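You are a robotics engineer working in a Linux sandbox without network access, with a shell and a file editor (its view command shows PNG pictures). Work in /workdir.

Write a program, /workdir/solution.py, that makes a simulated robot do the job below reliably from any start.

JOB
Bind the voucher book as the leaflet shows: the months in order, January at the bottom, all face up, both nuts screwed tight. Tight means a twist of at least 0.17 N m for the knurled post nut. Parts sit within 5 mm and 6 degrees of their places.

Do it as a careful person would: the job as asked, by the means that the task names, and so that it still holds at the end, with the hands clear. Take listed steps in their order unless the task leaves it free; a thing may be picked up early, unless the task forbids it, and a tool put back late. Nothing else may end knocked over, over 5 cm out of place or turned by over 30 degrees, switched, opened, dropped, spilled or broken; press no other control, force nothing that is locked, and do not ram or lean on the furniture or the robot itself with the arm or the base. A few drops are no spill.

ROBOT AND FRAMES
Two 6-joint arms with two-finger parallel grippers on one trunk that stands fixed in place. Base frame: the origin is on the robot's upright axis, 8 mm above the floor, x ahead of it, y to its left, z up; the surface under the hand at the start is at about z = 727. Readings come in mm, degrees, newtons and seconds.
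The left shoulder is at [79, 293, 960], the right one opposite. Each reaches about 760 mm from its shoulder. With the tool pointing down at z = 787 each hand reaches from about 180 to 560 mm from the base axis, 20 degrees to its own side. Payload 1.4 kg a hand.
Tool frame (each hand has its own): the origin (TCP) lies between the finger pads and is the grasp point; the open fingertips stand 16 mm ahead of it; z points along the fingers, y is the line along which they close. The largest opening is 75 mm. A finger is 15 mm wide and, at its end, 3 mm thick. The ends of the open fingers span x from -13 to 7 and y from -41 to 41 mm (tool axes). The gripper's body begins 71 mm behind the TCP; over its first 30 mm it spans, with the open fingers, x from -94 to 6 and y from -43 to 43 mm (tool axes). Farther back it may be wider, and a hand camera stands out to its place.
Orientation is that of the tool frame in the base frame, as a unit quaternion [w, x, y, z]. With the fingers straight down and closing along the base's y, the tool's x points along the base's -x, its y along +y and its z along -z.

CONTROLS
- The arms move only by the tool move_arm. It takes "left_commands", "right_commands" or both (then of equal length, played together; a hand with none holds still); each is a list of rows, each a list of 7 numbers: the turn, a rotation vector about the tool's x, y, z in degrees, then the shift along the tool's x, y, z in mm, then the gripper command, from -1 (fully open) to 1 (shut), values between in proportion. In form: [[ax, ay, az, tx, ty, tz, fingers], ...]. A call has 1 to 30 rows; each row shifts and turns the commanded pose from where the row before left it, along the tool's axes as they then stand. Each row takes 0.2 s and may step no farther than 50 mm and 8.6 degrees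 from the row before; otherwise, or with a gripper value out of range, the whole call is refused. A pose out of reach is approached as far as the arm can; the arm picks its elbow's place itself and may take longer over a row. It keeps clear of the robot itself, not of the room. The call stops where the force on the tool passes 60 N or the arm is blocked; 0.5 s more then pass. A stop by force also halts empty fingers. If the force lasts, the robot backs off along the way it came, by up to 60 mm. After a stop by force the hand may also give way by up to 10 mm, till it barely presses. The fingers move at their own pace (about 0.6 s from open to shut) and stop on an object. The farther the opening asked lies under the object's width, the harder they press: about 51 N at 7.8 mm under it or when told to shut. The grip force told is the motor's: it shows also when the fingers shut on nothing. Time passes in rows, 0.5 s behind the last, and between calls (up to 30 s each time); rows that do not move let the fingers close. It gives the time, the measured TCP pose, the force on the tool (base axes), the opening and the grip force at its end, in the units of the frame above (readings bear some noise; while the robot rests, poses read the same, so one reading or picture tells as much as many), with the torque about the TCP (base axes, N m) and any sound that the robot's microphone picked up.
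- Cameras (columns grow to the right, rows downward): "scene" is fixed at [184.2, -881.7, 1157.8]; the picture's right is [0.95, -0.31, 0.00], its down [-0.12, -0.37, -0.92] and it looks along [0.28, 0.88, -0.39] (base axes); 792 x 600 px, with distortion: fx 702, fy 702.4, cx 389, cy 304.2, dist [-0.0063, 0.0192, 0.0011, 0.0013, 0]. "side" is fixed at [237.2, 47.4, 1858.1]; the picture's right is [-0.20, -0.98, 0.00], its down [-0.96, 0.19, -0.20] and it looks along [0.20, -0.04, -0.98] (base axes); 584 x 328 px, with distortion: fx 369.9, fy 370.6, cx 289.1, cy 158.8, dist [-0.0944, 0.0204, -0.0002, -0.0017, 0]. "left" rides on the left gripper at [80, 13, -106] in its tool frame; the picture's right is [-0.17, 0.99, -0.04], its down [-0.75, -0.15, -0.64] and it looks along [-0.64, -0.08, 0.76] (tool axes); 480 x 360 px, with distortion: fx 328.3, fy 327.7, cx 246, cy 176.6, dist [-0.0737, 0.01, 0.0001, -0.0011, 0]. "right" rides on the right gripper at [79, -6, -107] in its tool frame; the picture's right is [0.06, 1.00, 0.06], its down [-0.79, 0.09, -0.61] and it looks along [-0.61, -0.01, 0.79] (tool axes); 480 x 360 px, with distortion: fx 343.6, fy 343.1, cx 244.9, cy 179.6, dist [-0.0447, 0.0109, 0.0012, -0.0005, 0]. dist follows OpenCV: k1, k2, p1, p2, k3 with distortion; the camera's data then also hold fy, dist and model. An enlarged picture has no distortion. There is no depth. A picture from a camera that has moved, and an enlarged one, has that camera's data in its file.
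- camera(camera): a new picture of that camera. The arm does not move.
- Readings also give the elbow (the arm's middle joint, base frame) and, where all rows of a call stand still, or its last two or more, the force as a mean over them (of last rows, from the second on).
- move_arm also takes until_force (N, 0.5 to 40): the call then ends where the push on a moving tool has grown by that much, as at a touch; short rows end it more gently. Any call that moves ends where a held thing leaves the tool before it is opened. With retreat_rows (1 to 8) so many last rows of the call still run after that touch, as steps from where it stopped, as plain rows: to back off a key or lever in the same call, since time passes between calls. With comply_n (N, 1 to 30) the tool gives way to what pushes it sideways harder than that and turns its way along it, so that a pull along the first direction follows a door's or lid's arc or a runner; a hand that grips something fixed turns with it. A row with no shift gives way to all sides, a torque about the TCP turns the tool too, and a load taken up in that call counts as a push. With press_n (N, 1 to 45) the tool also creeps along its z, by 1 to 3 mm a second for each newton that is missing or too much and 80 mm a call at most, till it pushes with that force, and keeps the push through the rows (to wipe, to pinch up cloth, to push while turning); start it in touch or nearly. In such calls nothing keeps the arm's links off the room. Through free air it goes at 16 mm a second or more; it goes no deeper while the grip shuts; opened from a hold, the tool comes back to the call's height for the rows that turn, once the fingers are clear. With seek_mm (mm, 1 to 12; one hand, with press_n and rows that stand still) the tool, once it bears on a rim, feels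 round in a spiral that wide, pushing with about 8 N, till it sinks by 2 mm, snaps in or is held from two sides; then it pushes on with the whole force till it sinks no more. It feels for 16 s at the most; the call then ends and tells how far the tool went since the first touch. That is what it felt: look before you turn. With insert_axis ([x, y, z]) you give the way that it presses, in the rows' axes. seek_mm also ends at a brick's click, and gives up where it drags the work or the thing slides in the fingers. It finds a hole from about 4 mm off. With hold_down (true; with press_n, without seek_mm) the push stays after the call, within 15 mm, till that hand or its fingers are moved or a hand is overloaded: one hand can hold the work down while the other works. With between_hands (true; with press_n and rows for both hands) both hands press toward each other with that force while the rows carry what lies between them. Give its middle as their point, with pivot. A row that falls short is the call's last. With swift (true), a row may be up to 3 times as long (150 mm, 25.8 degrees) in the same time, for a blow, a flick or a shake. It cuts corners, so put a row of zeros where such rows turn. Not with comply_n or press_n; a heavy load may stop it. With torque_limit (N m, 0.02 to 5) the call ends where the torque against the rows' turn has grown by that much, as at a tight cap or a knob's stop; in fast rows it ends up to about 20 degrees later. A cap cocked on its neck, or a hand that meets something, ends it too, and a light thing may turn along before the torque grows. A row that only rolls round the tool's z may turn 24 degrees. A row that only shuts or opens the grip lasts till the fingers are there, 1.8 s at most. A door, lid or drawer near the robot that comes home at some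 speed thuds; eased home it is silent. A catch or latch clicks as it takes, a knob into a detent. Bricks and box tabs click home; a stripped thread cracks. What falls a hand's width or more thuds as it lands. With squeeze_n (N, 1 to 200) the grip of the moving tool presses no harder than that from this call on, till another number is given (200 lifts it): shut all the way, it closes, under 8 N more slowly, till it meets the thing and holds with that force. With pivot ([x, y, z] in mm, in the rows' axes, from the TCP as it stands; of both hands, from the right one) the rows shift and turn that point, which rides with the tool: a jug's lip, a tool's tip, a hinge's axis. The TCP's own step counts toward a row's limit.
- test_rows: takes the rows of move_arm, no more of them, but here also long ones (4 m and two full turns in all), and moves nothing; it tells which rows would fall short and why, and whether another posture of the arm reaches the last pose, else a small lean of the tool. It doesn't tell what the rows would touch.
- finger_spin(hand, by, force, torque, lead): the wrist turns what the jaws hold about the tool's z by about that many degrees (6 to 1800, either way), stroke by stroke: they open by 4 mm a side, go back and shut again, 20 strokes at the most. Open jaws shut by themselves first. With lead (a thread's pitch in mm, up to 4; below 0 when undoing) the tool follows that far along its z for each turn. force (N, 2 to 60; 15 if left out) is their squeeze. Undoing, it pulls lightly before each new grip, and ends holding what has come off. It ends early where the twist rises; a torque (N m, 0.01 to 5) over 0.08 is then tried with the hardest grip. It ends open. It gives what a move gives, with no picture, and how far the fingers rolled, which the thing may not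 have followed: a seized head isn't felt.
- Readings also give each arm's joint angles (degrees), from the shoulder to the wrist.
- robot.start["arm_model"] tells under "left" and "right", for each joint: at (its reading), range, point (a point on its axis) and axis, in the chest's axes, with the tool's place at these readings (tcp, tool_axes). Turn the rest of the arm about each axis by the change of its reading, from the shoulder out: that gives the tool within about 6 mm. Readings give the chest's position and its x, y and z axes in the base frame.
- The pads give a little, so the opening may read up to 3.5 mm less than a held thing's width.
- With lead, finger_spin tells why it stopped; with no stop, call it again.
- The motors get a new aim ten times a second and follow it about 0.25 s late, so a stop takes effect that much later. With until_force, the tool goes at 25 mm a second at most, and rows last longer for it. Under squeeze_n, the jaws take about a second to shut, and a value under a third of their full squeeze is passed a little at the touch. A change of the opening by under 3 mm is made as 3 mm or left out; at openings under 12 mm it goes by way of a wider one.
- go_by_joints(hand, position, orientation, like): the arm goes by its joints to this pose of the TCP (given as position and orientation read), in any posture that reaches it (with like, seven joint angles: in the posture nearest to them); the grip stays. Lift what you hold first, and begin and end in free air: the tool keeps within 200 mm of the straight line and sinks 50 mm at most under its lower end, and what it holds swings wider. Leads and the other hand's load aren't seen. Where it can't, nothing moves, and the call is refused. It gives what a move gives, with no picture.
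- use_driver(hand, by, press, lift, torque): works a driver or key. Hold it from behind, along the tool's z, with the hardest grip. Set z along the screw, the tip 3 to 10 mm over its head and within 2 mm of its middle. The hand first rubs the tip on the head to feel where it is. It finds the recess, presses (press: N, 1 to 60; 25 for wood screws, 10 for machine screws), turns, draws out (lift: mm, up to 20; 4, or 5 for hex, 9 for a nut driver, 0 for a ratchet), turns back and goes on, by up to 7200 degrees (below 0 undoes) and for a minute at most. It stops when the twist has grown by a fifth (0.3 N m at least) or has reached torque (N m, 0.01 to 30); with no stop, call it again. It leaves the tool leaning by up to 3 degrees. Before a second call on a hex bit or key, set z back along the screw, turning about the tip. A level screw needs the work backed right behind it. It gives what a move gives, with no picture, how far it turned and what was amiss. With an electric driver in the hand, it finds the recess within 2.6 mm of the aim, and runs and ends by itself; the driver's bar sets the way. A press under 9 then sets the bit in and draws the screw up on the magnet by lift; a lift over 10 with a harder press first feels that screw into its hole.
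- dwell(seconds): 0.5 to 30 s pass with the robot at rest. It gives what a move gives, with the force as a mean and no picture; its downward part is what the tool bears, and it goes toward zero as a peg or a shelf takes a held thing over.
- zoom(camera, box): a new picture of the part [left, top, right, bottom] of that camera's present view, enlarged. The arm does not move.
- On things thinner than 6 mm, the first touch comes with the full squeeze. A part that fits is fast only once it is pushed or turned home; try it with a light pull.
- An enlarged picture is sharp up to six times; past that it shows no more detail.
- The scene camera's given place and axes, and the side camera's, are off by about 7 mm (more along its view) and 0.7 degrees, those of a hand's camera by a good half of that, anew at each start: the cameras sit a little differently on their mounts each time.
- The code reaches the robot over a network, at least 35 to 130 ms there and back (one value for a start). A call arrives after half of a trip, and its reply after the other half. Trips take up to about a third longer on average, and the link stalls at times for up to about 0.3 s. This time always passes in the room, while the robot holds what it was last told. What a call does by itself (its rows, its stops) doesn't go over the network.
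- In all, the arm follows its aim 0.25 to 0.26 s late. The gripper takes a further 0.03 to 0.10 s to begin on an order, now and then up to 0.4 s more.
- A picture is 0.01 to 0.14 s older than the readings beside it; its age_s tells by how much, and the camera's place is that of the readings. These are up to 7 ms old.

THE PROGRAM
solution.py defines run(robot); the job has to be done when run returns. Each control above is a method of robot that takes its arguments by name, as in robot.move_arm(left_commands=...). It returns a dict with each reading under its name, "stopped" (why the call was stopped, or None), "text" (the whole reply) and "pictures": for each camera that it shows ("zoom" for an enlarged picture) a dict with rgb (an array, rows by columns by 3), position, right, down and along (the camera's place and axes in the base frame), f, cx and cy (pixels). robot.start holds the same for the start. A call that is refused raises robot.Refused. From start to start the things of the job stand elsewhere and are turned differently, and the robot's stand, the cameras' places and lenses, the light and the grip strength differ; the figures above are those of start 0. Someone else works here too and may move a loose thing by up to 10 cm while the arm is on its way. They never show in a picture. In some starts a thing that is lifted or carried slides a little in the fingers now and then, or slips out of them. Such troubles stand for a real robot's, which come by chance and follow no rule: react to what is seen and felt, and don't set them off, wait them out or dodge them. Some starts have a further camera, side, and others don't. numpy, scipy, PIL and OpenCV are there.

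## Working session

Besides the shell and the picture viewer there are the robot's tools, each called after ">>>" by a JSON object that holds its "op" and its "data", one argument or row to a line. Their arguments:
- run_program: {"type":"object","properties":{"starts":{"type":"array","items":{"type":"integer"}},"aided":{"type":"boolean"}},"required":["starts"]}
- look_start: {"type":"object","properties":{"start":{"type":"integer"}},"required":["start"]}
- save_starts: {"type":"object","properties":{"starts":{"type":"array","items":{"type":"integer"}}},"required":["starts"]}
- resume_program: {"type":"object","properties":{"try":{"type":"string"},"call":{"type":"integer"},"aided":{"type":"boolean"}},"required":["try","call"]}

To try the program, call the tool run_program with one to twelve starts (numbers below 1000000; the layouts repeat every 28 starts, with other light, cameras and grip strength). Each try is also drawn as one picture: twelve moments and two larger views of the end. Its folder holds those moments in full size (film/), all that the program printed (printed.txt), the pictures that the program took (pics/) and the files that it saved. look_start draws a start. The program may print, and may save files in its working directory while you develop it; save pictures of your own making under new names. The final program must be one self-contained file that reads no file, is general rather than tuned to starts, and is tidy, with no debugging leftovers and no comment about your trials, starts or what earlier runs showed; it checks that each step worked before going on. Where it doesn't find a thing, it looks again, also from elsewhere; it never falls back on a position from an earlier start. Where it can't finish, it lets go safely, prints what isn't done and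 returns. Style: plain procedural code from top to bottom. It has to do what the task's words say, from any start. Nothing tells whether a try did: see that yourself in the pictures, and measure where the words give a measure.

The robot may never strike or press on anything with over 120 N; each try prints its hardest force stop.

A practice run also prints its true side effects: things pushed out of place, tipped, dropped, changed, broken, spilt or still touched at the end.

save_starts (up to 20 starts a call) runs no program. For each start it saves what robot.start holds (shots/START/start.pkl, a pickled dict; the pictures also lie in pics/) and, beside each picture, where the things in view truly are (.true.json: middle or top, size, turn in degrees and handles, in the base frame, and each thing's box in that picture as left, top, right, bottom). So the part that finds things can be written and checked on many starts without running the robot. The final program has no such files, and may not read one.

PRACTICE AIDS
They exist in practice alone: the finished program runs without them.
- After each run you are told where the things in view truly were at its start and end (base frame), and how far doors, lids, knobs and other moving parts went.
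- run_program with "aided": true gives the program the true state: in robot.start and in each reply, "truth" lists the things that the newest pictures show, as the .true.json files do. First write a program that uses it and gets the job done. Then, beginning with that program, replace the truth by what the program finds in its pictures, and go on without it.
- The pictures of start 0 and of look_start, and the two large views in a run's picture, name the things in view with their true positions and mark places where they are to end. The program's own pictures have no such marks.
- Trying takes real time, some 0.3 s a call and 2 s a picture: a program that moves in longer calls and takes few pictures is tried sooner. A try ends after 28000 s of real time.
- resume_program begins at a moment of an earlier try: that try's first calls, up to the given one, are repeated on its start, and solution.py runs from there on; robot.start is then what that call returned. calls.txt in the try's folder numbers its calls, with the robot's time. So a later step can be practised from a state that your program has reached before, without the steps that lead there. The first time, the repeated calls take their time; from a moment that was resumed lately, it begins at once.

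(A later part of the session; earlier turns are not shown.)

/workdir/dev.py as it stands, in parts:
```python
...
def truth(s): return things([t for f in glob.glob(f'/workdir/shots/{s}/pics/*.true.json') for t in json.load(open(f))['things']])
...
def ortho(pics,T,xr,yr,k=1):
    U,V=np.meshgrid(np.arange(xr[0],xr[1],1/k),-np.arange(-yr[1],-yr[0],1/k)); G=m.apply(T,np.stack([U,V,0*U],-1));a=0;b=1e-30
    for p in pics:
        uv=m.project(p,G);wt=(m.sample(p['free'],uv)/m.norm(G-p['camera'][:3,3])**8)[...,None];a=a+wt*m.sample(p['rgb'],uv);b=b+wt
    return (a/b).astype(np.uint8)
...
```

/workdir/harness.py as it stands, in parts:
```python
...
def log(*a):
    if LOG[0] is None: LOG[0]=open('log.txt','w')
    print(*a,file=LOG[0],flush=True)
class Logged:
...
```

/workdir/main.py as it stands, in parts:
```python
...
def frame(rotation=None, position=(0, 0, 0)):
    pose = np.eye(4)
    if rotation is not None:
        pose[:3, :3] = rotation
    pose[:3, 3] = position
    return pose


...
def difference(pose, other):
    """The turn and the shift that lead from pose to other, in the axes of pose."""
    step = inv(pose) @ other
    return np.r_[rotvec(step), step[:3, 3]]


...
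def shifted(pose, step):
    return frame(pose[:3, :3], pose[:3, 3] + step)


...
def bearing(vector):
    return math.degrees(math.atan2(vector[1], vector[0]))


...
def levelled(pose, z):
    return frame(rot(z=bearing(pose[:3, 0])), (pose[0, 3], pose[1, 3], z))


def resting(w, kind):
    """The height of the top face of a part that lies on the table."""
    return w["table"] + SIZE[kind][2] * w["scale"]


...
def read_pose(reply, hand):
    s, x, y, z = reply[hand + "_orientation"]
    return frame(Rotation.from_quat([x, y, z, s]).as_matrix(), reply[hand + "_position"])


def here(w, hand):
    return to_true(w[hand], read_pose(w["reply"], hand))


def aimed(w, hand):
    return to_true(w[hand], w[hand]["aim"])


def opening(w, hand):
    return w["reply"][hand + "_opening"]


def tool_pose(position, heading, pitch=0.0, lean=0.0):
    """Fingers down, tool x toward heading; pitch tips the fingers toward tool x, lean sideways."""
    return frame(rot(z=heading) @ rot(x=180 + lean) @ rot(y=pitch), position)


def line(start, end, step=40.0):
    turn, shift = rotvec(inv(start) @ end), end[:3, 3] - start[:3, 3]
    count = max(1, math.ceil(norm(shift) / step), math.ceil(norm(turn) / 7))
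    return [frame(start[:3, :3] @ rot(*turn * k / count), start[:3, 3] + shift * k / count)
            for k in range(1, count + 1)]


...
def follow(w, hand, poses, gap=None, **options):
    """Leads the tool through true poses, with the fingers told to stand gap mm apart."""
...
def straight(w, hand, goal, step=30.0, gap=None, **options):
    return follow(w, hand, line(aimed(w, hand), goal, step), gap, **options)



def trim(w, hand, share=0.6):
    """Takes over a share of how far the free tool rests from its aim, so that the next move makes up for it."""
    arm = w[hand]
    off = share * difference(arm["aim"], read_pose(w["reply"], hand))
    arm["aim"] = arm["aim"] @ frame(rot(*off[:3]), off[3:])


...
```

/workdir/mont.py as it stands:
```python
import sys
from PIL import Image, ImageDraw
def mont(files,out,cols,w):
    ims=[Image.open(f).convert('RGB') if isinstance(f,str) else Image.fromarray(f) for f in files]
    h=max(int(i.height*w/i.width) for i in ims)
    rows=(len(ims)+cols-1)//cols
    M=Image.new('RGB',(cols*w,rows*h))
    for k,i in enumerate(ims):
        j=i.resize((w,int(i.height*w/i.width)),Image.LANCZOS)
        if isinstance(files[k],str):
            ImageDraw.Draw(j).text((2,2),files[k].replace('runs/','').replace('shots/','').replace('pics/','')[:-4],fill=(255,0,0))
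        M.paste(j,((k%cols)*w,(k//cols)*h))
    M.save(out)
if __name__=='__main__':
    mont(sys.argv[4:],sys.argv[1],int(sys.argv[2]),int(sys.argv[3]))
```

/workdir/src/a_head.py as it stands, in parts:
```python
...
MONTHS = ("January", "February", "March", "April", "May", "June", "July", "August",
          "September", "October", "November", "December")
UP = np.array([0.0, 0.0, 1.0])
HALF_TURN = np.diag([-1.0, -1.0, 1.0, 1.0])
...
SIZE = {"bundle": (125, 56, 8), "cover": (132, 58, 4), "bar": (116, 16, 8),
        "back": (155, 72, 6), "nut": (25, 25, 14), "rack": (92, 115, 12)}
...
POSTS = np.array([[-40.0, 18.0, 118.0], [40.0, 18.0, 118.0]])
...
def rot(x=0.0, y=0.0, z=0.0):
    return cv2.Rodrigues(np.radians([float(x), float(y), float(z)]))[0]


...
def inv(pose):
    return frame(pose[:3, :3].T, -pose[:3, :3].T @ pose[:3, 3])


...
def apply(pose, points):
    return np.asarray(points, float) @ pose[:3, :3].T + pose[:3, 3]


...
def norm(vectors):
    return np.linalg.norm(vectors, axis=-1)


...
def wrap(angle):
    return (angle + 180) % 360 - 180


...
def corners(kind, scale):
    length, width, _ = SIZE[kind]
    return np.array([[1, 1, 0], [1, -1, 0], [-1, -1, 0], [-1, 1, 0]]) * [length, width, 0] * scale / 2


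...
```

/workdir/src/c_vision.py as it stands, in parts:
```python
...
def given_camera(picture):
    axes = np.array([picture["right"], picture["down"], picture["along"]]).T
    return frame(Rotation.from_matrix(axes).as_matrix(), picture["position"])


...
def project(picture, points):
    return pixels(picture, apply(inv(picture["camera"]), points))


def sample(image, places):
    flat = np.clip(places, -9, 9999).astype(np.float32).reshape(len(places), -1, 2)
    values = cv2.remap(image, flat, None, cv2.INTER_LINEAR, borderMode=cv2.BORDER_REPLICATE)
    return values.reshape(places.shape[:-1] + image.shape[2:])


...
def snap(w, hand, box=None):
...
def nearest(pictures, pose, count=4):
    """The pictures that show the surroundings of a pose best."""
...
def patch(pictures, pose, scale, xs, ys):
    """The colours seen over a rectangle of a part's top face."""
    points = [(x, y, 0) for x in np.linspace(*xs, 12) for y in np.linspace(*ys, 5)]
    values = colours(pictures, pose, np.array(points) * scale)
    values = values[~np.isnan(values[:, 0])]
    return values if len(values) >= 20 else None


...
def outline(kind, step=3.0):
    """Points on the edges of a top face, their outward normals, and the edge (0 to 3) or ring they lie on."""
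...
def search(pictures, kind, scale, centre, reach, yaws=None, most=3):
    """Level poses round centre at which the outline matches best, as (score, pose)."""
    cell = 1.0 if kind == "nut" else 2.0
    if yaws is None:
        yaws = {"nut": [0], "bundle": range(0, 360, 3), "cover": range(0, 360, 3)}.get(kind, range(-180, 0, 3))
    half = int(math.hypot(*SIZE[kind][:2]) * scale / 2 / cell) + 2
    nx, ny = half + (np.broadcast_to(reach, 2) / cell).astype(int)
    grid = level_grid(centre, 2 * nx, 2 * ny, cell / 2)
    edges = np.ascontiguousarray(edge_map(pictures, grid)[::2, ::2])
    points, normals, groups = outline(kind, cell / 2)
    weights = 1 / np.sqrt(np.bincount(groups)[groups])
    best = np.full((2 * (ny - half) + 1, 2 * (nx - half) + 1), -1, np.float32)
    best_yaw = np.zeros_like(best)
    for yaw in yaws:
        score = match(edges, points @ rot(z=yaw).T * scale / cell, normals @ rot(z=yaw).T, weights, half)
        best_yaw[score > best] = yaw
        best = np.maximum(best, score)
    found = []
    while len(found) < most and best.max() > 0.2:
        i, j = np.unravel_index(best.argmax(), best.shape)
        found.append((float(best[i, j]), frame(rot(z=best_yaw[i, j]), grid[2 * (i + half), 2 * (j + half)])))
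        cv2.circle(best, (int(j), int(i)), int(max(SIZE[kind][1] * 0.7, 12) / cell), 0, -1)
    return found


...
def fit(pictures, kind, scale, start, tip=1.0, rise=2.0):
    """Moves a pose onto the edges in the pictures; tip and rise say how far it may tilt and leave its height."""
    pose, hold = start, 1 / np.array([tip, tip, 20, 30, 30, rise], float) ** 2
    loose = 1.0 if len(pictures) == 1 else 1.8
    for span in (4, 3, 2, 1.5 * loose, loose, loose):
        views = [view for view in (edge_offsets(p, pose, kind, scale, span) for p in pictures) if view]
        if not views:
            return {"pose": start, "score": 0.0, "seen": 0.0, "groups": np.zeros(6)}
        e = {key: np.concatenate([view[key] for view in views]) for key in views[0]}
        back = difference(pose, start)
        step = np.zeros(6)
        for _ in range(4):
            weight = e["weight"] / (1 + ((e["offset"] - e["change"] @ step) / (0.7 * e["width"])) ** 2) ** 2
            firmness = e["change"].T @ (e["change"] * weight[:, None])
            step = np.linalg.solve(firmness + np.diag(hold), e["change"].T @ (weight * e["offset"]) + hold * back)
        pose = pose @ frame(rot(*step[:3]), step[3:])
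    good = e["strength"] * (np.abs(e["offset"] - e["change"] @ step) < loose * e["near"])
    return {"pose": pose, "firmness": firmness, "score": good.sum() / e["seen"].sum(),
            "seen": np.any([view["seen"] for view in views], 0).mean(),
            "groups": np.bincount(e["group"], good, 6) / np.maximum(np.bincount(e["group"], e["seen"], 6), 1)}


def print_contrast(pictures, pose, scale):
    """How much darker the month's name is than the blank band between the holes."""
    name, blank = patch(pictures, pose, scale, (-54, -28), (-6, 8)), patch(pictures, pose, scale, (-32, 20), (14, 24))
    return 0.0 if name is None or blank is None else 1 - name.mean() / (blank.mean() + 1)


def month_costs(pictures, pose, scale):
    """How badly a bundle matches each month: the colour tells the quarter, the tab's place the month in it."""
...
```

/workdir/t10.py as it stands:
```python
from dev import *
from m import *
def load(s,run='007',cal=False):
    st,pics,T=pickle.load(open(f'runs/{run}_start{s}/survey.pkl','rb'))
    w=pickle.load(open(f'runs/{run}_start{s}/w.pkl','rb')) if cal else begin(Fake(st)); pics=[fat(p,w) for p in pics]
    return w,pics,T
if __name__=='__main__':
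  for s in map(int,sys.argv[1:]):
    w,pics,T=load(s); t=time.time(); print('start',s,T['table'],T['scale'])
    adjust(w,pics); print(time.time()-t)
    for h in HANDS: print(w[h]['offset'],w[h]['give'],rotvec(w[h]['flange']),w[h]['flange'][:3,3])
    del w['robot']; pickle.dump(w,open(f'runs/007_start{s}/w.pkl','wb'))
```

```bash
cd /workdir && ./L | grep -v "#"
```

```text
HELD 0.59 [ 1.19 15. -0.99 5.14 4.34 -0.51] ([526.0, 250.0, 731.0], -89.0, 0, [727.0, 735.0]) ([305.0, 120.0, 789.0], -119.0, 0, [727.0, 851.0])
HELD 0.2 [-1.11 -1.96 -0.84 2.16 -0.54 -1.26] ([526.0, 250.0, 731.0], -89.0, 0, [727.0, 735.0]) ([305.0, 120.0, 789.0], -119.0, 0, [727.0, 851.0])
TIP [-5.6 -3.68 0. ] 0.0
TIP [3.36 2.4 0. ] 0.64
SEP 70.65497127966577
ERR [-0.16 -0.67 6.35 -0.17 -1.45 6.6 ]
ERR [-0.5 0.3 3.78 -0.5 -0.06 3.53]
ERR [-0.58 0.71 1.77 -0.58 0.86 1.7 ]
ERR [-0.36 0.28 -3.77 -0.36 0.4 -3.71]
HELD 0.56 [ 2.14 -14.2 -2.95 -6.41 -2.13 1.96] ([526.0, 250.0, 731.0], -89.0, 0, [727.0, 735.0]) ([305.0, 120.0, 789.0], -119.0, 0, [727.0, 851.0])
ERR [ 0.7 0.22 -8.7 0.7 0.22 -8.69]
HELD 0.56 [ -0.87 -13.17 -3.51 -6.53 -2.24 0.06] ([526.0, 250.0, 731.0], -89.0, 0, [727.0, 735.0]) ([305.0, 120.0, 789.0], -119.0, 0, [727.0, 851.0])
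HELD 0.49 [-2.14 -1.65 -0.11 -4.86 1.5 -7.64] ([526.0, 250.0, 731.0], -89.0, 0, [727.0, 735.0]) ([305.0, 120.0, 789.0], -119.0, 0, [727.0, 851.0])
HELD 0.3 [-1.16 -4.92 0.52 -2.23 1.3 -2.75] ([526.0, 250.0, 731.0], -89.0, 0, [727.0, 735.0]) ([305.0, 120.0, 789.0], -119.0, 0, [727.0, 851.0])
TIP [-4. 7.2 0. ] 0.0
TIP [2.08 3.52 0. ] 0.65
SEP 81.33174944386596
ERR [1.18 1.14 7.24 1.18 0.81 7.21]
ERR [0.17 1.61 4.12 0.17 1.55 4.16]
ERR [-0.11 2.1 2.34 -0.11 2.05 2.39]
ERR [-0.38 2.55 -2.59 -0.38 2.49 -2.54]
HELD 0.57 [ 0.89 -11.64 -8.36 -2.39 -2.51 4.84] ([526.0, 250.0, 731.0], -89.0, 0, [727.0, 735.0]) ([305.0, 120.0, 789.0], -119.0, 0, [727.0, 851.0])
ERR [-0.16 1.7 -7.86 -0.16 1.66 -8.29]
HELD 0.27 [ 0.76 -11.52 -1.62 0.11 -0.84 2.83] ([526.0, 250.0, 731.0], -89.0, 0, [727.0, 735.0]) ([305.0, 120.0, 789.0], -119.0, 0, [727.0, 851.0])
HELD 0.51 [ 0.23 -6.37 -6.42 -0.45 -1.46 5.63] ([526.0, 250.0, 731.0], -89.0, 0, [727.0, 735.0]) ([305.0, 120.0, 789.0], -119.0, 0, [727.0, 851.0])
HELD 0.32 [-6.41 6.62 3.88 -2.5 3.67 -8.39] ([526.0, 250.0, 731.0], -89.0, 0, [727.0, 735.0]) ([305.0, 120.0, 789.0], -119.0, 0, [727.0, 851.0])
TIP [ 6.4 -7.52 0. ] 0.13
TIP [2.72 0.96 0. ] 0.7
SEP 73.2964597386721
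ERR [ 0.09 -0.88 8.12 0.08 -1.25 7.16]
ERR [ 2.17 -0.01 3.83 2.17 -0.31 3.77]
ERR [2.09 0.2 1.91 2.09 0.34 1.96]
ERR [ 1.29 -0.09 -2.45 1.29 0.18 -2.38]
HELD 0.36 [-0.22 1.98 -1.25 -2.66 0.69 -1.26] ([526.0, 250.0, 731.0], -89.0, 0, [727.0, 735.0]) ([305.0, 120.0, 789.0], -119.0, 0, [727.0, 851.0])
ERR [ 3.23 -0.66 -8.85 3.23 -0.54 -8.84]
HELD 0.35 [-1.28 -0.86 0.66 -4.13 -0.6 -3.53] ([526.0, 250.0, 731.0], -89.0, 0, [727.0, 735.0]) ([305.0, 120.0, 789.0], -119.0, 0, [727.0, 851.0])
HELD 0.33 [-0.36 -6.74 1.78 1.93 -0.07 -1.35] ([526.0, 250.0, 731.0], -89.0, 0, [727.0, 735.0]) ([305.0, 120.0, 789.0], -119.0, 0, [727.0, 851.0])
HELD 0.26 [-0.21 -1.08 0.43 0.21 1.19 -1.24] ([526.0, 250.0, 731.0], -89.0, 0, [727.0, 735.0]) ([305.0, 120.0, 789.0], -119.0, 0, [727.0, 851.0])
TIP [ 4. -7.2 0. ] 0.0
TIP [0.32 1.28 0. ] 0.68
SEP 73.8819249465968
ERR [ 1.75 -5.71 7.7 1.74 -6.87 7.47]
ERR [ 0.58 -3.54 3.92 0.58 -3.69 3.75]
ERR [ 0.55 -3.7 2.63 0.55 -3.84 2.46]
ERR [ 0.11 -2.73 -2.44 0.11 -2.74 -2.59]
HELD 0.29 [-0.51 -1.92 -0.62 -1.38 0.27 2.42] ([526.0, 250.0, 731.0], -89.0, 0, [727.0, 735.0]) ([305.0, 120.0, 789.0], -119.0, 0, [727.0, 851.0])
ERR [-0.3 -4.1 -9.08 -0.3 -3.89 -9.28]
HELD 0.39 [-3.47 -0.15 0.59 -3.75 1.53 -1.9 ] ([526.0, 250.0, 731.0], -89.0, 0, [727.0, 735.0]) ([305.0, 120.0, 789.0], -119.0, 0, [727.0, 851.0])
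HELD 0.26 [ 0.2 6.29 0.95 -6.33 0.58 0.43] ([526.0, 250.0, 731.0], -89.0, 0, [727.0, 735.0]) ([305.0, 120.0, 789.0], -119.0, 0, [727.0, 851.0])
```

View /workdir/v/a.jpg

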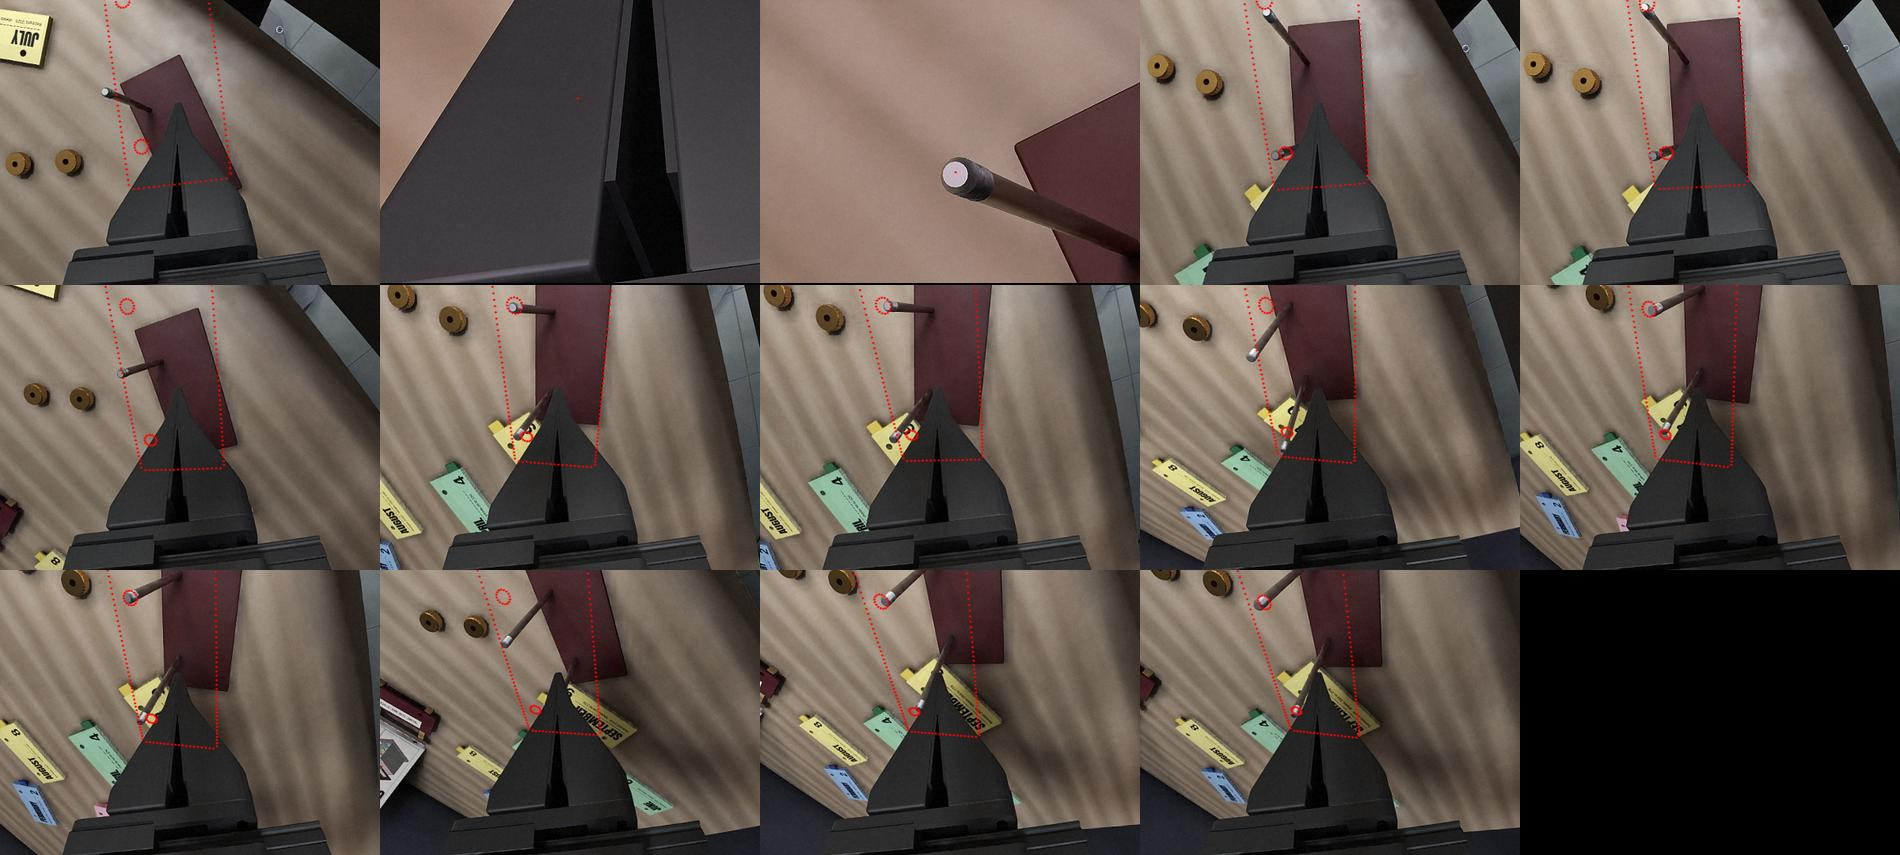

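```bash
cd /workdir && W=400 ./L | head -2
```

```text
 #113 t=164.7 l n=3 {'squeeze_n': 6} p=[523.3, 276.3, 745.3] F=[-1.97, -0.37, 2.29]  gap=55.8 grip=9.8 
 #114 t=167.4 l n=6 p=[523.4, 276.3, 848.8] F=[-3.7, -1.6, 0.3]  gap=28.1 grip=0.1 stopped in row 5 (left hand): the held thing left the tool; the commanded pose is now the measured one 
```

```bash
cd /workdir && cp solution.py thread_test.py && cat > solution.py <<'E'
import sys; sys.path.insert(0,'/workdir')
from harness import *
from m import *
def run(robot):
    w=pickle.load(open('/workdir/runs/009_start0/ck123.pkl','rb'));h='left';a=w[h];R=w['robot']=Logged(robot,112);w['reply']=robot.start;sc=w['scale'];shots=[]
    a['aim']=read_pose(robot.start,h);a['gap']=70
    G=tool_pose((-25,0,8.4),0,25);B=levelled(aimed(w,h)@inv(G),resting(w,'bundle'))
    for f,deep,step in ((6,2,30),(6,2,30),(6,4,30),(6,2,12),(3,2,30),(9,2,30),(9,4,30),(6,2,45),(6,4,45),(3,4,45),(6,0,30),(6,2,30)):
        straight(w,h,shifted(B@G,60*UP),gap=70);trim(w,h);p=snap(w,h)
        B=search([p],'bundle',sc,B[:3,3],50,np.arange(-40,41,3)+bearing(B[:3,0]))[0][1];r=fit([p],'bundle',sc,B,1,3);B=r['pose']
        if r['score']<.8: break
        P=B@G;straight(w,h,shifted(P,12*UP));trim(w,h);straight(w,h,shifted(P,-deep*UP),6);F=w['reply']['left_wrist_force'];dz=(here(w,h)-P)[2,3]
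        follow(w,h,[aimed(w,h)]*3,0,squeeze_n=f);g=w['reply']['left_finger_force']
        ok=straight(w,h,shifted(P,150*UP),step);p=snap(w,h);r=fit([p],'bundle',sc,p['tool']@inv(G),3,3);shots.append(p['rgb'])
        log('TRY',f,deep,step,F,round(dz,1),g,ok,opening(w,h),round(r['score'],2),difference(p['tool']@inv(G)@frame(None,(-25,0,0)),r['pose']@frame(None,(-25,0,0))))
        if opening(w,h)>50: straight(w,h,P,20);follow(w,h,[P]*2,70)
    mont(shots,'/workdir/v/a.jpg',4,300)
E
```

```text
(no output)
```

>>> {"op": "resume_program", "data": {
  "try": "009_start0",
  "call": 112,
  "aided": true
}}

```text
start 0: the program ran to its end; ended at 304 s after 108 calls; force stops 0; side effects: none; picture: runs/015_start0/film.png
truly, at the start (base frame, mm): voucher book back middle [532.0, 39.0, 789.0], turned -81.0 degrees; january receipt bundle middle [549.0, -152.0, 731.0], turned -89.0 degrees; february receipt bundle middle [784.0, 309.0, 731.0], turned -117.0 degrees; march receipt bundle middle [374.0, -357.0, 731.0], turned -118.0 degrees; april receipt bundle middle [525.0, 247.0, 731.0], turned -89.0 degrees; may receipt bundle middle [635.0, -344.0, 731.0], turned -99.0 degrees; june receipt bundle middle [460.0, 419.0, 731.0], turned -87.0 degrees; july receipt bundle middle [333.0, -126.0, 731.0], turned -65.0 degrees; august receipt bundle middle [661.0, 198.0, 731.0], turned -92.0 degrees; september receipt bundle middle [392.0, 225.0, 731.0], turned -82.0 degrees; october receipt bundle middle [515.0, -381.0, 731.0], turned -122.0 degrees; november receipt bundle middle [652.0, 400.0, 731.0], turned -86.0 degrees; december receipt bundle middle [656.0, -147.0, 731.0], turned -88.0 degrees; voucher book cover middle [644.0, 3.0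, 741.0], turned 98.0 degrees; clamp bar middle [711.0, 19.0, 743.0], turned -85.0 degrees; knurled post nut middle [400.0, 37.0, 734.0], turned -120.0 degrees
truly, at the end (base frame, mm): voucher book back middle [305.0, 120.0, 789.0], turned -119.0 degrees; january receipt bundle middle [549.0, -152.0, 731.0], turned -89.0 degrees; february receipt bundle middle [777.0, 309.0, 731.0], turned -116.0 degrees; march receipt bundle middle [374.0, -357.0, 731.0], turned -118.0 degrees; april receipt bundle middle [529.0, 252.0, 731.0], turned -88.0 degrees; may receipt bundle middle [635.0, -344.0, 731.0], turned -99.0 degrees; june receipt bundle middle [460.0, 419.0, 731.0], turned -87.0 degrees; july receipt bundle middle [333.0, -126.0, 731.0], turned -65.0 degrees; august receipt bundle middle [661.0, 198.0, 731.0], turned -92.0 degrees; september receipt bundle middle [392.0, 225.0, 731.0], turned -82.0 degrees; october receipt bundle middle [515.0, -381.0, 731.0], turned -122.0 degrees; november receipt bundle middle [636.0, 403.0, 731.0], turned -119.0 degrees; december receipt bundle middle [656.0, -147.0, 731.0], turned -88.0 degrees; voucher book cover middle [644.0, 3.0, 741.0], turned 98.0 degrees; clamp bar middle [711.0, 19.0, 743.0], turned -85.0 degrees; knurled post nut middle [400.0, 37.0, 734.0], turned -120.0 degrees
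```

```bash
cd /workdir && ./L | grep -E "TRY|stopped"
```

```text
TRY 6 2 30 [-0.2, 0.0, 1.5] -0.7 6.4 True 56.1 0.98 [ 0.51 1.44 1.21 -0.83 -0.1 -1.05]
TRY 6 2 30 [-3.6, -0.7, 2.4] -1.0 9.3 True 55.8 0.98 [-0.28 0.64 0.37 0.12 -0.1 -0.24]
TRY 6 4 30 [-3.9, -0.1, 4.0] -1.8 9.0 True 55.8 0.98 [ 0.09 0.84 0.28 1.18 -0.09 0.02]
 #138 t=196.5 l n=8 p=[522.6, 281.4, 790.4] F=[2.5, 0.8, 0.1]  gap=33.0 grip=0.1 stopped in row 6 (left hand): the held thing left the tool; the commanded pose is now the measured one 
TRY 6 2 12 [-2.1, -0.9, 1.3] -0.2 9.2 True 55.8 0.99 [-0.68 0.18 -0.05 0.47 -0.01 -0.61]
TRY 3 2 30 [-1.1, 0.0, 0.8] 0.9 5.1 True 54.8 0.22 [-0.68 1.71 0.1 1.16 -1.14 -0.78]
 #156 t=220.1 l n=8 p=[523.7, 285.1, 893.6] F=[-1.4, -1.2, 0.2]  gap=42.9 grip=0.0 stopped in row 1 (left hand): the held thing left the tool; the commanded pose is now the measured one 
TRY 9 2 30 [-3.2, -0.3, 2.6] -1.2 10.6 True 55.8 0.98 [ 0.12 1.27 0.42 -0.32 -0.04 -0.5 ]
TRY 9 4 30 [-3.2, -0.3, 4.3] -1.5 10.1 True 55.8 0.98 [-0.09 0.52 0.09 1.71 -0.07 0. ]
TRY 6 2 45 [0.2, 0.9, 2.9] -1.1 5.5 True 55.8 0.99 [ 0.14 0.98 -0.07 1.57 -0. -0.96]
TRY 6 4 45 [-3.1, 0.1, 3.8] -1.3 5.5 True 55.8 0.98 [ 0.12 0.8 -0.11 1.78 0. -0.9 ]
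TRY 3 4 45 [-0.9, 0.2, 2.6] -1.2 5.5 True 55.8 0.97 [ 0.52 1.68 -0.14 1.23 -0.06 -0.52]
TRY 6 0 30 [0.8, 0.7, 1.6] 2.1 9.7 True 55.8 0.98 [ 0.6 1.74 -0.14 1.22 0.14 -2.6 ]
TRY 6 2 30 [-2.9, -0.4, 1.0] -0.5 5.7 True 55.8 0.99 [-0.75 0.09 -0.17 0.12 -0.01 -0.48]
```

View /workdir/v/a.jpg

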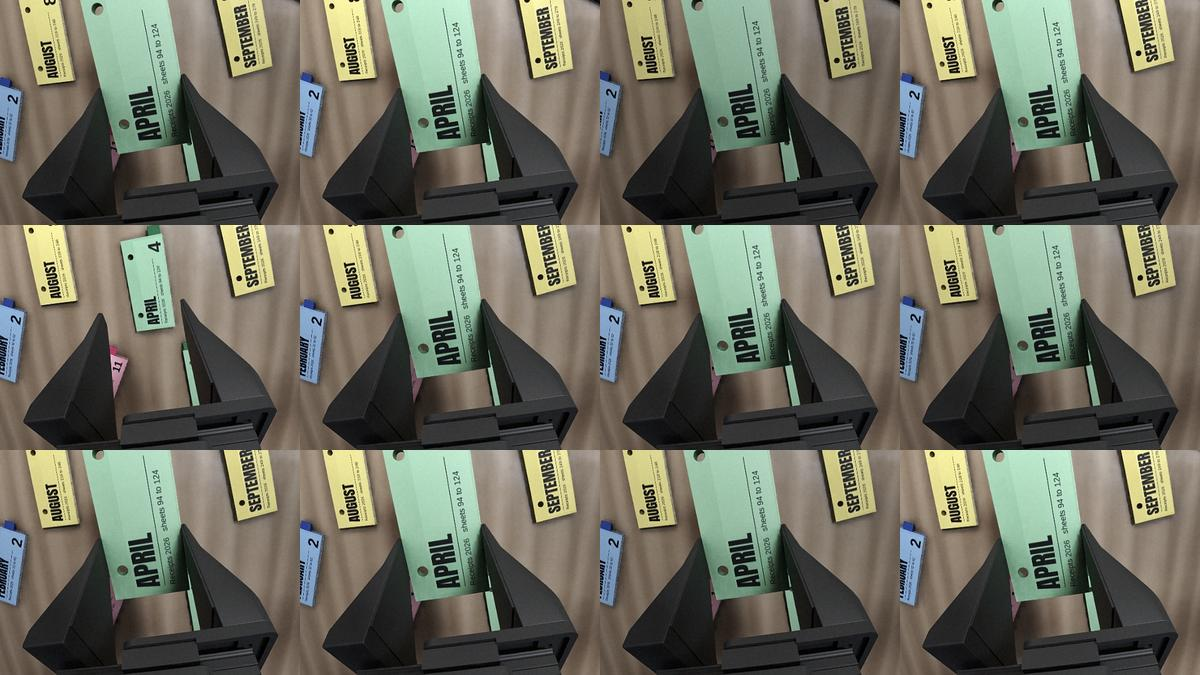

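```bash
cd /workdir && ./L | grep -E "#(13[4-9]|15[1-7]) "
```

```text
 #134 t=189.7 l n=4 p=[521.9, 280.4, 745.6] F=[-3.9, -0.1, 4.0]  gap=70.0 grip=0.3 
 #135 t=192.0 l n=3 {'squeeze_n': 6} p=[520.4, 280.5, 745.5] F=[-2.9, -0.31, 3.1]  gap=55.8 grip=9.0 
 #136 t=193.9 l n=6 p=[520.2, 281.2, 894.5] F=[-0.3, -0.9, -2.1]  gap=55.8 grip=8.3 
 #138 t=196.5 l n=8 p=[522.6, 281.4, 790.4] F=[2.5, 0.8, 0.1]  gap=33.0 grip=0.1 stopped in row 6 (left hand): the held thing left the tool; the commanded pose is now the measured one 
 #139 t=197.6 l n=2 p=[522.1, 283.3, 752.4] F=[0.1, -0.9, 1.7]  gap=70.3 grip=0.1 
 #151 t=213.3 l n=2 p=[527.5, 285.3, 761.2] F=[-0.2, 0.4, 0.9]  gap=70.0 grip=0.0 
 #152 t=214.6 l n=3 p=[525.6, 285.7, 748.0] F=[-1.1, 0.0, 0.8]  gap=70.0 grip=0.0 
 #153 t=217.4 l n=3 {'squeeze_n': 3} p=[525.3, 285.9, 746.5] F=[-1.1, -0.28, 0.81]  gap=55.8 grip=5.1 
 #154 t=219.2 l n=6 p=[524.3, 285.3, 896.4] F=[-0.5, -1.0, -0.6]  gap=54.8 grip=0.0 
 #156 t=220.1 l n=8 p=[523.7, 285.1, 893.6] F=[-1.4, -1.2, 0.2]  gap=42.9 grip=0.0 stopped in row 1 (left hand): the held thing left the tool; the commanded pose is now the measured one 
 #157 t=221.8 l n=5 p=[525.1, 285.0, 750.5] F=[0.6, 0.7, 1.5]  gap=70.0 grip=0.0 
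```

```bash
cd /workdir && cp solution.py lift_test.py && cat > src/e_parts.py <<'E'
# ---------------------------------------------------------------- knowing where the parts are

def kind_of(name):
    return "bundle" if name in MONTHS else name.split()[-1]


def post_contrast(pictures, pose, scale):
    """How clearly two upright posts stand on a back at this pose."""
    contrasts = []
    for picture, post in itertools.product(pictures, POSTS):
        axis = apply(pose, [post * (1, 1, share) * scale for share in np.linspace(0.1, 0.95, 30)])
        aside = np.cross(UP, axis[0] - picture["camera"][:3, 3])
        places = [project(picture, axis + aside * offset / norm(aside)) for offset in (-6, 0, 6)]
        left, middle, right = (sample(picture["tone"], at) for at in places)
        ridge = np.minimum(norm(middle - left), norm(middle - right)) - norm(left - right)
        contrasts += list(np.clip(ridge, 0, 0.2)[sample(picture["free"], places[1]) > 0.99])
    return np.mean(contrasts) if len(contrasts) > 10 else 0.0


def likeness(pictures, kind, pose, scale):
    """Over 1 where the face at this pose is coloured like such a part, and the right way round."""
    if kind == "bundle":
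        return print_contrast(pictures, pose, scale) / 0.2
    areas = {"cover": (((-40, 40), (-22, -3)), ((-32, 32), (5, 25))), "bar": (((-30, 30), (-4, 4)),) * 2,
             "back": (((-65, 65), (-30, 0)), ((-30, 30), (0, 30))), "nut": (((5, 9), (-4, 4)), ((-1, 1), (-1, 1)))}
    patches = [patch(pictures, pose, scale, *area) for area in areas[kind]]
    if patches[0] is None or patches[1] is None:
        return 0.0
    first, second = (np.median(values, 0) + 5 for values in patches)
    if kind == "cover":
        return min(first[1] / second[1] / 2, second[0] / second[1] / 1.25 + first[1] / second[1] / 50)
    if kind == "back":
        return min(first[0] / first[1], second[0] / second[1]) / 1.3
    if kind == "nut":
        return min(first[0] / first[2] / 1.5, first[0] / second[0] / 1.1)
    return 1.5 * first.min() / first.max()


def candidates(w, pictures, kind, centre, reach, most, yaws=None):
    """Fits of a kind of part round centre whose edges and colours are right, best first."""
    found, scale = [], w["scale"]
    for match_score, pose in search(pictures, kind, scale, centre, reach, yaws, most):
        best = nearest(pictures, pose)
        if yaws is None and kind in ("bundle", "cover"):
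            pose = max(pose, pose @ HALF_TURN, key=lambda turned: likeness(best, kind, turned, scale))
        if yaws is None and kind == "back":
            pose = max(pose, pose @ HALF_TURN, key=lambda turned: post_contrast(best, turned, scale))
        result = fit(best, kind, scale, pose, 3 if kind in ("cover", "bar") else 1, 3)
        if result["score"] > 0.55 and result["seen"] > 0.45 and likeness(best, kind, result["pose"], scale) > 1:
            found.append(dict(result, merit=result["score"] + match_score, pictures=best))
    return sorted(found, key=lambda result: -result["merit"])


def covered(w, parts, point):
    """Whether a point lies over or under one of the parts."""
    return any((np.abs(apply(inv(pose), point)[:2]) < corners(kind_of(name), w["scale"])[0, :2]).all()
               for name, pose in parts.items() if name != "rack")


def find_parts(w, pictures, names):
    """The poses of those of the named parts that the survey's pictures show."""
    parts, scale = {}, w["scale"]

    def anywhere(kind, most, lifts=(0,)):
        found = [result for lift in lifts
                 for result in candidates(w, pictures, kind, (520, 30, resting(w, kind) + lift), (350, 620), most)]
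        return sorted((r for r in found if not covered(w, parts, r["pose"][:3, 3])), key=lambda r: -r["merit"])

    on_rack = (0, SIZE["rack"][2] * scale)
    for name, lifts in (("back", (0,)), ("cover", on_rack)):
        if name in names:
            parts.update(zip([name], (result["pose"] for result in anywhere(name, 6, lifts))))
    months, found = [name for name in MONTHS if name in names], anywhere("bundle", 18)
    if months and found:
        costs = np.array([month_costs(r["pictures"], r["pose"], scale) + 3 * (1.6 - r["merit"]) for r in found])
        costs = np.minimum(costs[:, [MONTHS.index(name) for name in months]], 3)
        log("month costs", costs[linear_sum_assignment(costs)], len(found))
        parts.update({months[j]: found[i]["pose"] for i, j in zip(*linear_sum_assignment(costs)) if costs[i, j] < 3})
    if "bar" in names:
        parts.update(zip(["bar"], (result["pose"] for result in anywhere("bar", 20, on_rack))))
    parts.update(zip([name for name in NUTS if name in names], (result["pose"] for result in anywhere("nut", 8))))
    if "rack" in names and "cover" in parts:
        centre = (*parts["cover"][:2, 3], resting(w, "rack"))
        parts.update(zip(["rack"], (pose for _, pose in search(pictures, "rack", scale, centre, 70, range(-130, -49, 2)))))
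    return parts


E
python3 - <<'E'
s=open('/workdir/src/a_head.py').read()
s=s.replace('UP = np','NUTS = ("first nut", "second nut")\nUP = np',1)
open('/workdir/src/a_head.py','w').write(s)
s=open('/workdir/src/c_vision.py').read()
s=s.replace('''{"nut": [0], "bundle": range(0, 360, 3), "cover": range(0, 360, 3)}.get(kind, range(-180, 0, 3))''','''[0] if kind == "nut" else range(-180, 0, 3)''')
s=s.replace('''    pose, hold = start, 1 / np.array([tip, tip, 20, 30, 30, rise], float) ** 2
''','''    turns = {"nut": (0.05, 0.05, 0.05), "bar": (0.2, tip, 20)}.get(kind, (tip, tip, 20))
    pose, hold = start, 1 / np.array([*turns, 30, 30, rise], float) ** 2
''')
open('/workdir/src/c_vision.py','w').write(s)
E
cat > t12.py <<'E'
from t10 import *
ims=[]
for s in (0,4,7,12):
    w,pics,T=load(s,cal=True);sc=w['scale'];t=time.time()
    P=find_parts(w,pics,MONTHS+NUTS+('back','cover','bar','rack'));print(time.time()-t,len(P),[(n,int(norm((P[n]-T[n])[:2,3])),round(wrap(bearing(P[n][:3,0])-bearing(T[n][:3,0])))) for n in P if n in T and (n not in MONTHS or norm((P[n]-T[n])[:2,3])>35)])
    im=ortho(pics,frame(rot(z=-90),(0,0,w['table']+12)),(-250,150),(300,800),1).copy()
    for n in P:
        for x,y,_ in apply(P[n],outline(kind_of(n))[0]*sc): cv2.circle(im,(int(250-y),int(800-x)),0,(0,255,0),-1)
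    ims.append(im)
    w['parts']=P;pickle.dump(w,open(f'runs/007_start{s}/w.pkl','wb'))
    ims.append(ortho([pics[i] for i in (3,15,16)],frame(rot(z=-90),(0,0,-8)),(-1600,0),(-400,1600),.25))
mont(ims[::2]+ims[1::2],'v/a.jpg',4,400)
E
python3 t12.py
cat > t16.py <<'E'
from dev import *
from m import *
ims=[]
for s in range(20):
    st=pickle.load(open(f'shots/{s}/start.pkl','rb'));p=dict(st['pictures']['side']);p['camera']=given_camera(p);p['free']=np.pad(np.ones(np.array(p['rgb'].shape[:2])-2,np.float32),1)
    im=ortho([p],frame(rot(z=-90),(0,0,truth(s)['table'])),(-800,800),(0,900),.2).copy()
    cv2.line(im,(0,130),(320,130),(255,0,0));[cv2.line(im,(x,0),(x,180),(255,0,0)) for x in (40,270)];ims.append(im)
mont(ims,'v/b.jpg',5,320)
E
python3 t16.py
```

```text
month costs [-0.32 -0.21 -0.23 -0.03 -0.19 -0.03 -0.03  0.03  0.08  0.59  0.75  0.91] 14
53.1777503490448 17 [('back', 18, 2), ('cover', 23, 3), ('bar', 24, 3)]
month costs [-0.52 -0.43 -0.24 -0.31 -0.24 -0.13  0.17  0.02  0.04  0.2   0.12  0.29] 12
46.03544044494629 17 [('back', 13, -2), ('cover', 16, -2), ('bar', 17, -2)]
month costs [0.3  0.3  0.3  0.22 0.72 0.72 0.99 0.9  1.31 1.13 1.31 1.4 ] 14
53.6420624256134 17 [('back', 13, 1), ('cover', 16, 2), ('bar', 17, 177)]
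month costs [-0.35 -0.46 -0.29 -0.24 -0.19  0.51  0.09  0.51  0.62 -0.04  0.48  0.85] 13
45.683056592941284 17 [('back', 13, -1), ('cover', 15, -1), ('bar', 16, -2)]
```

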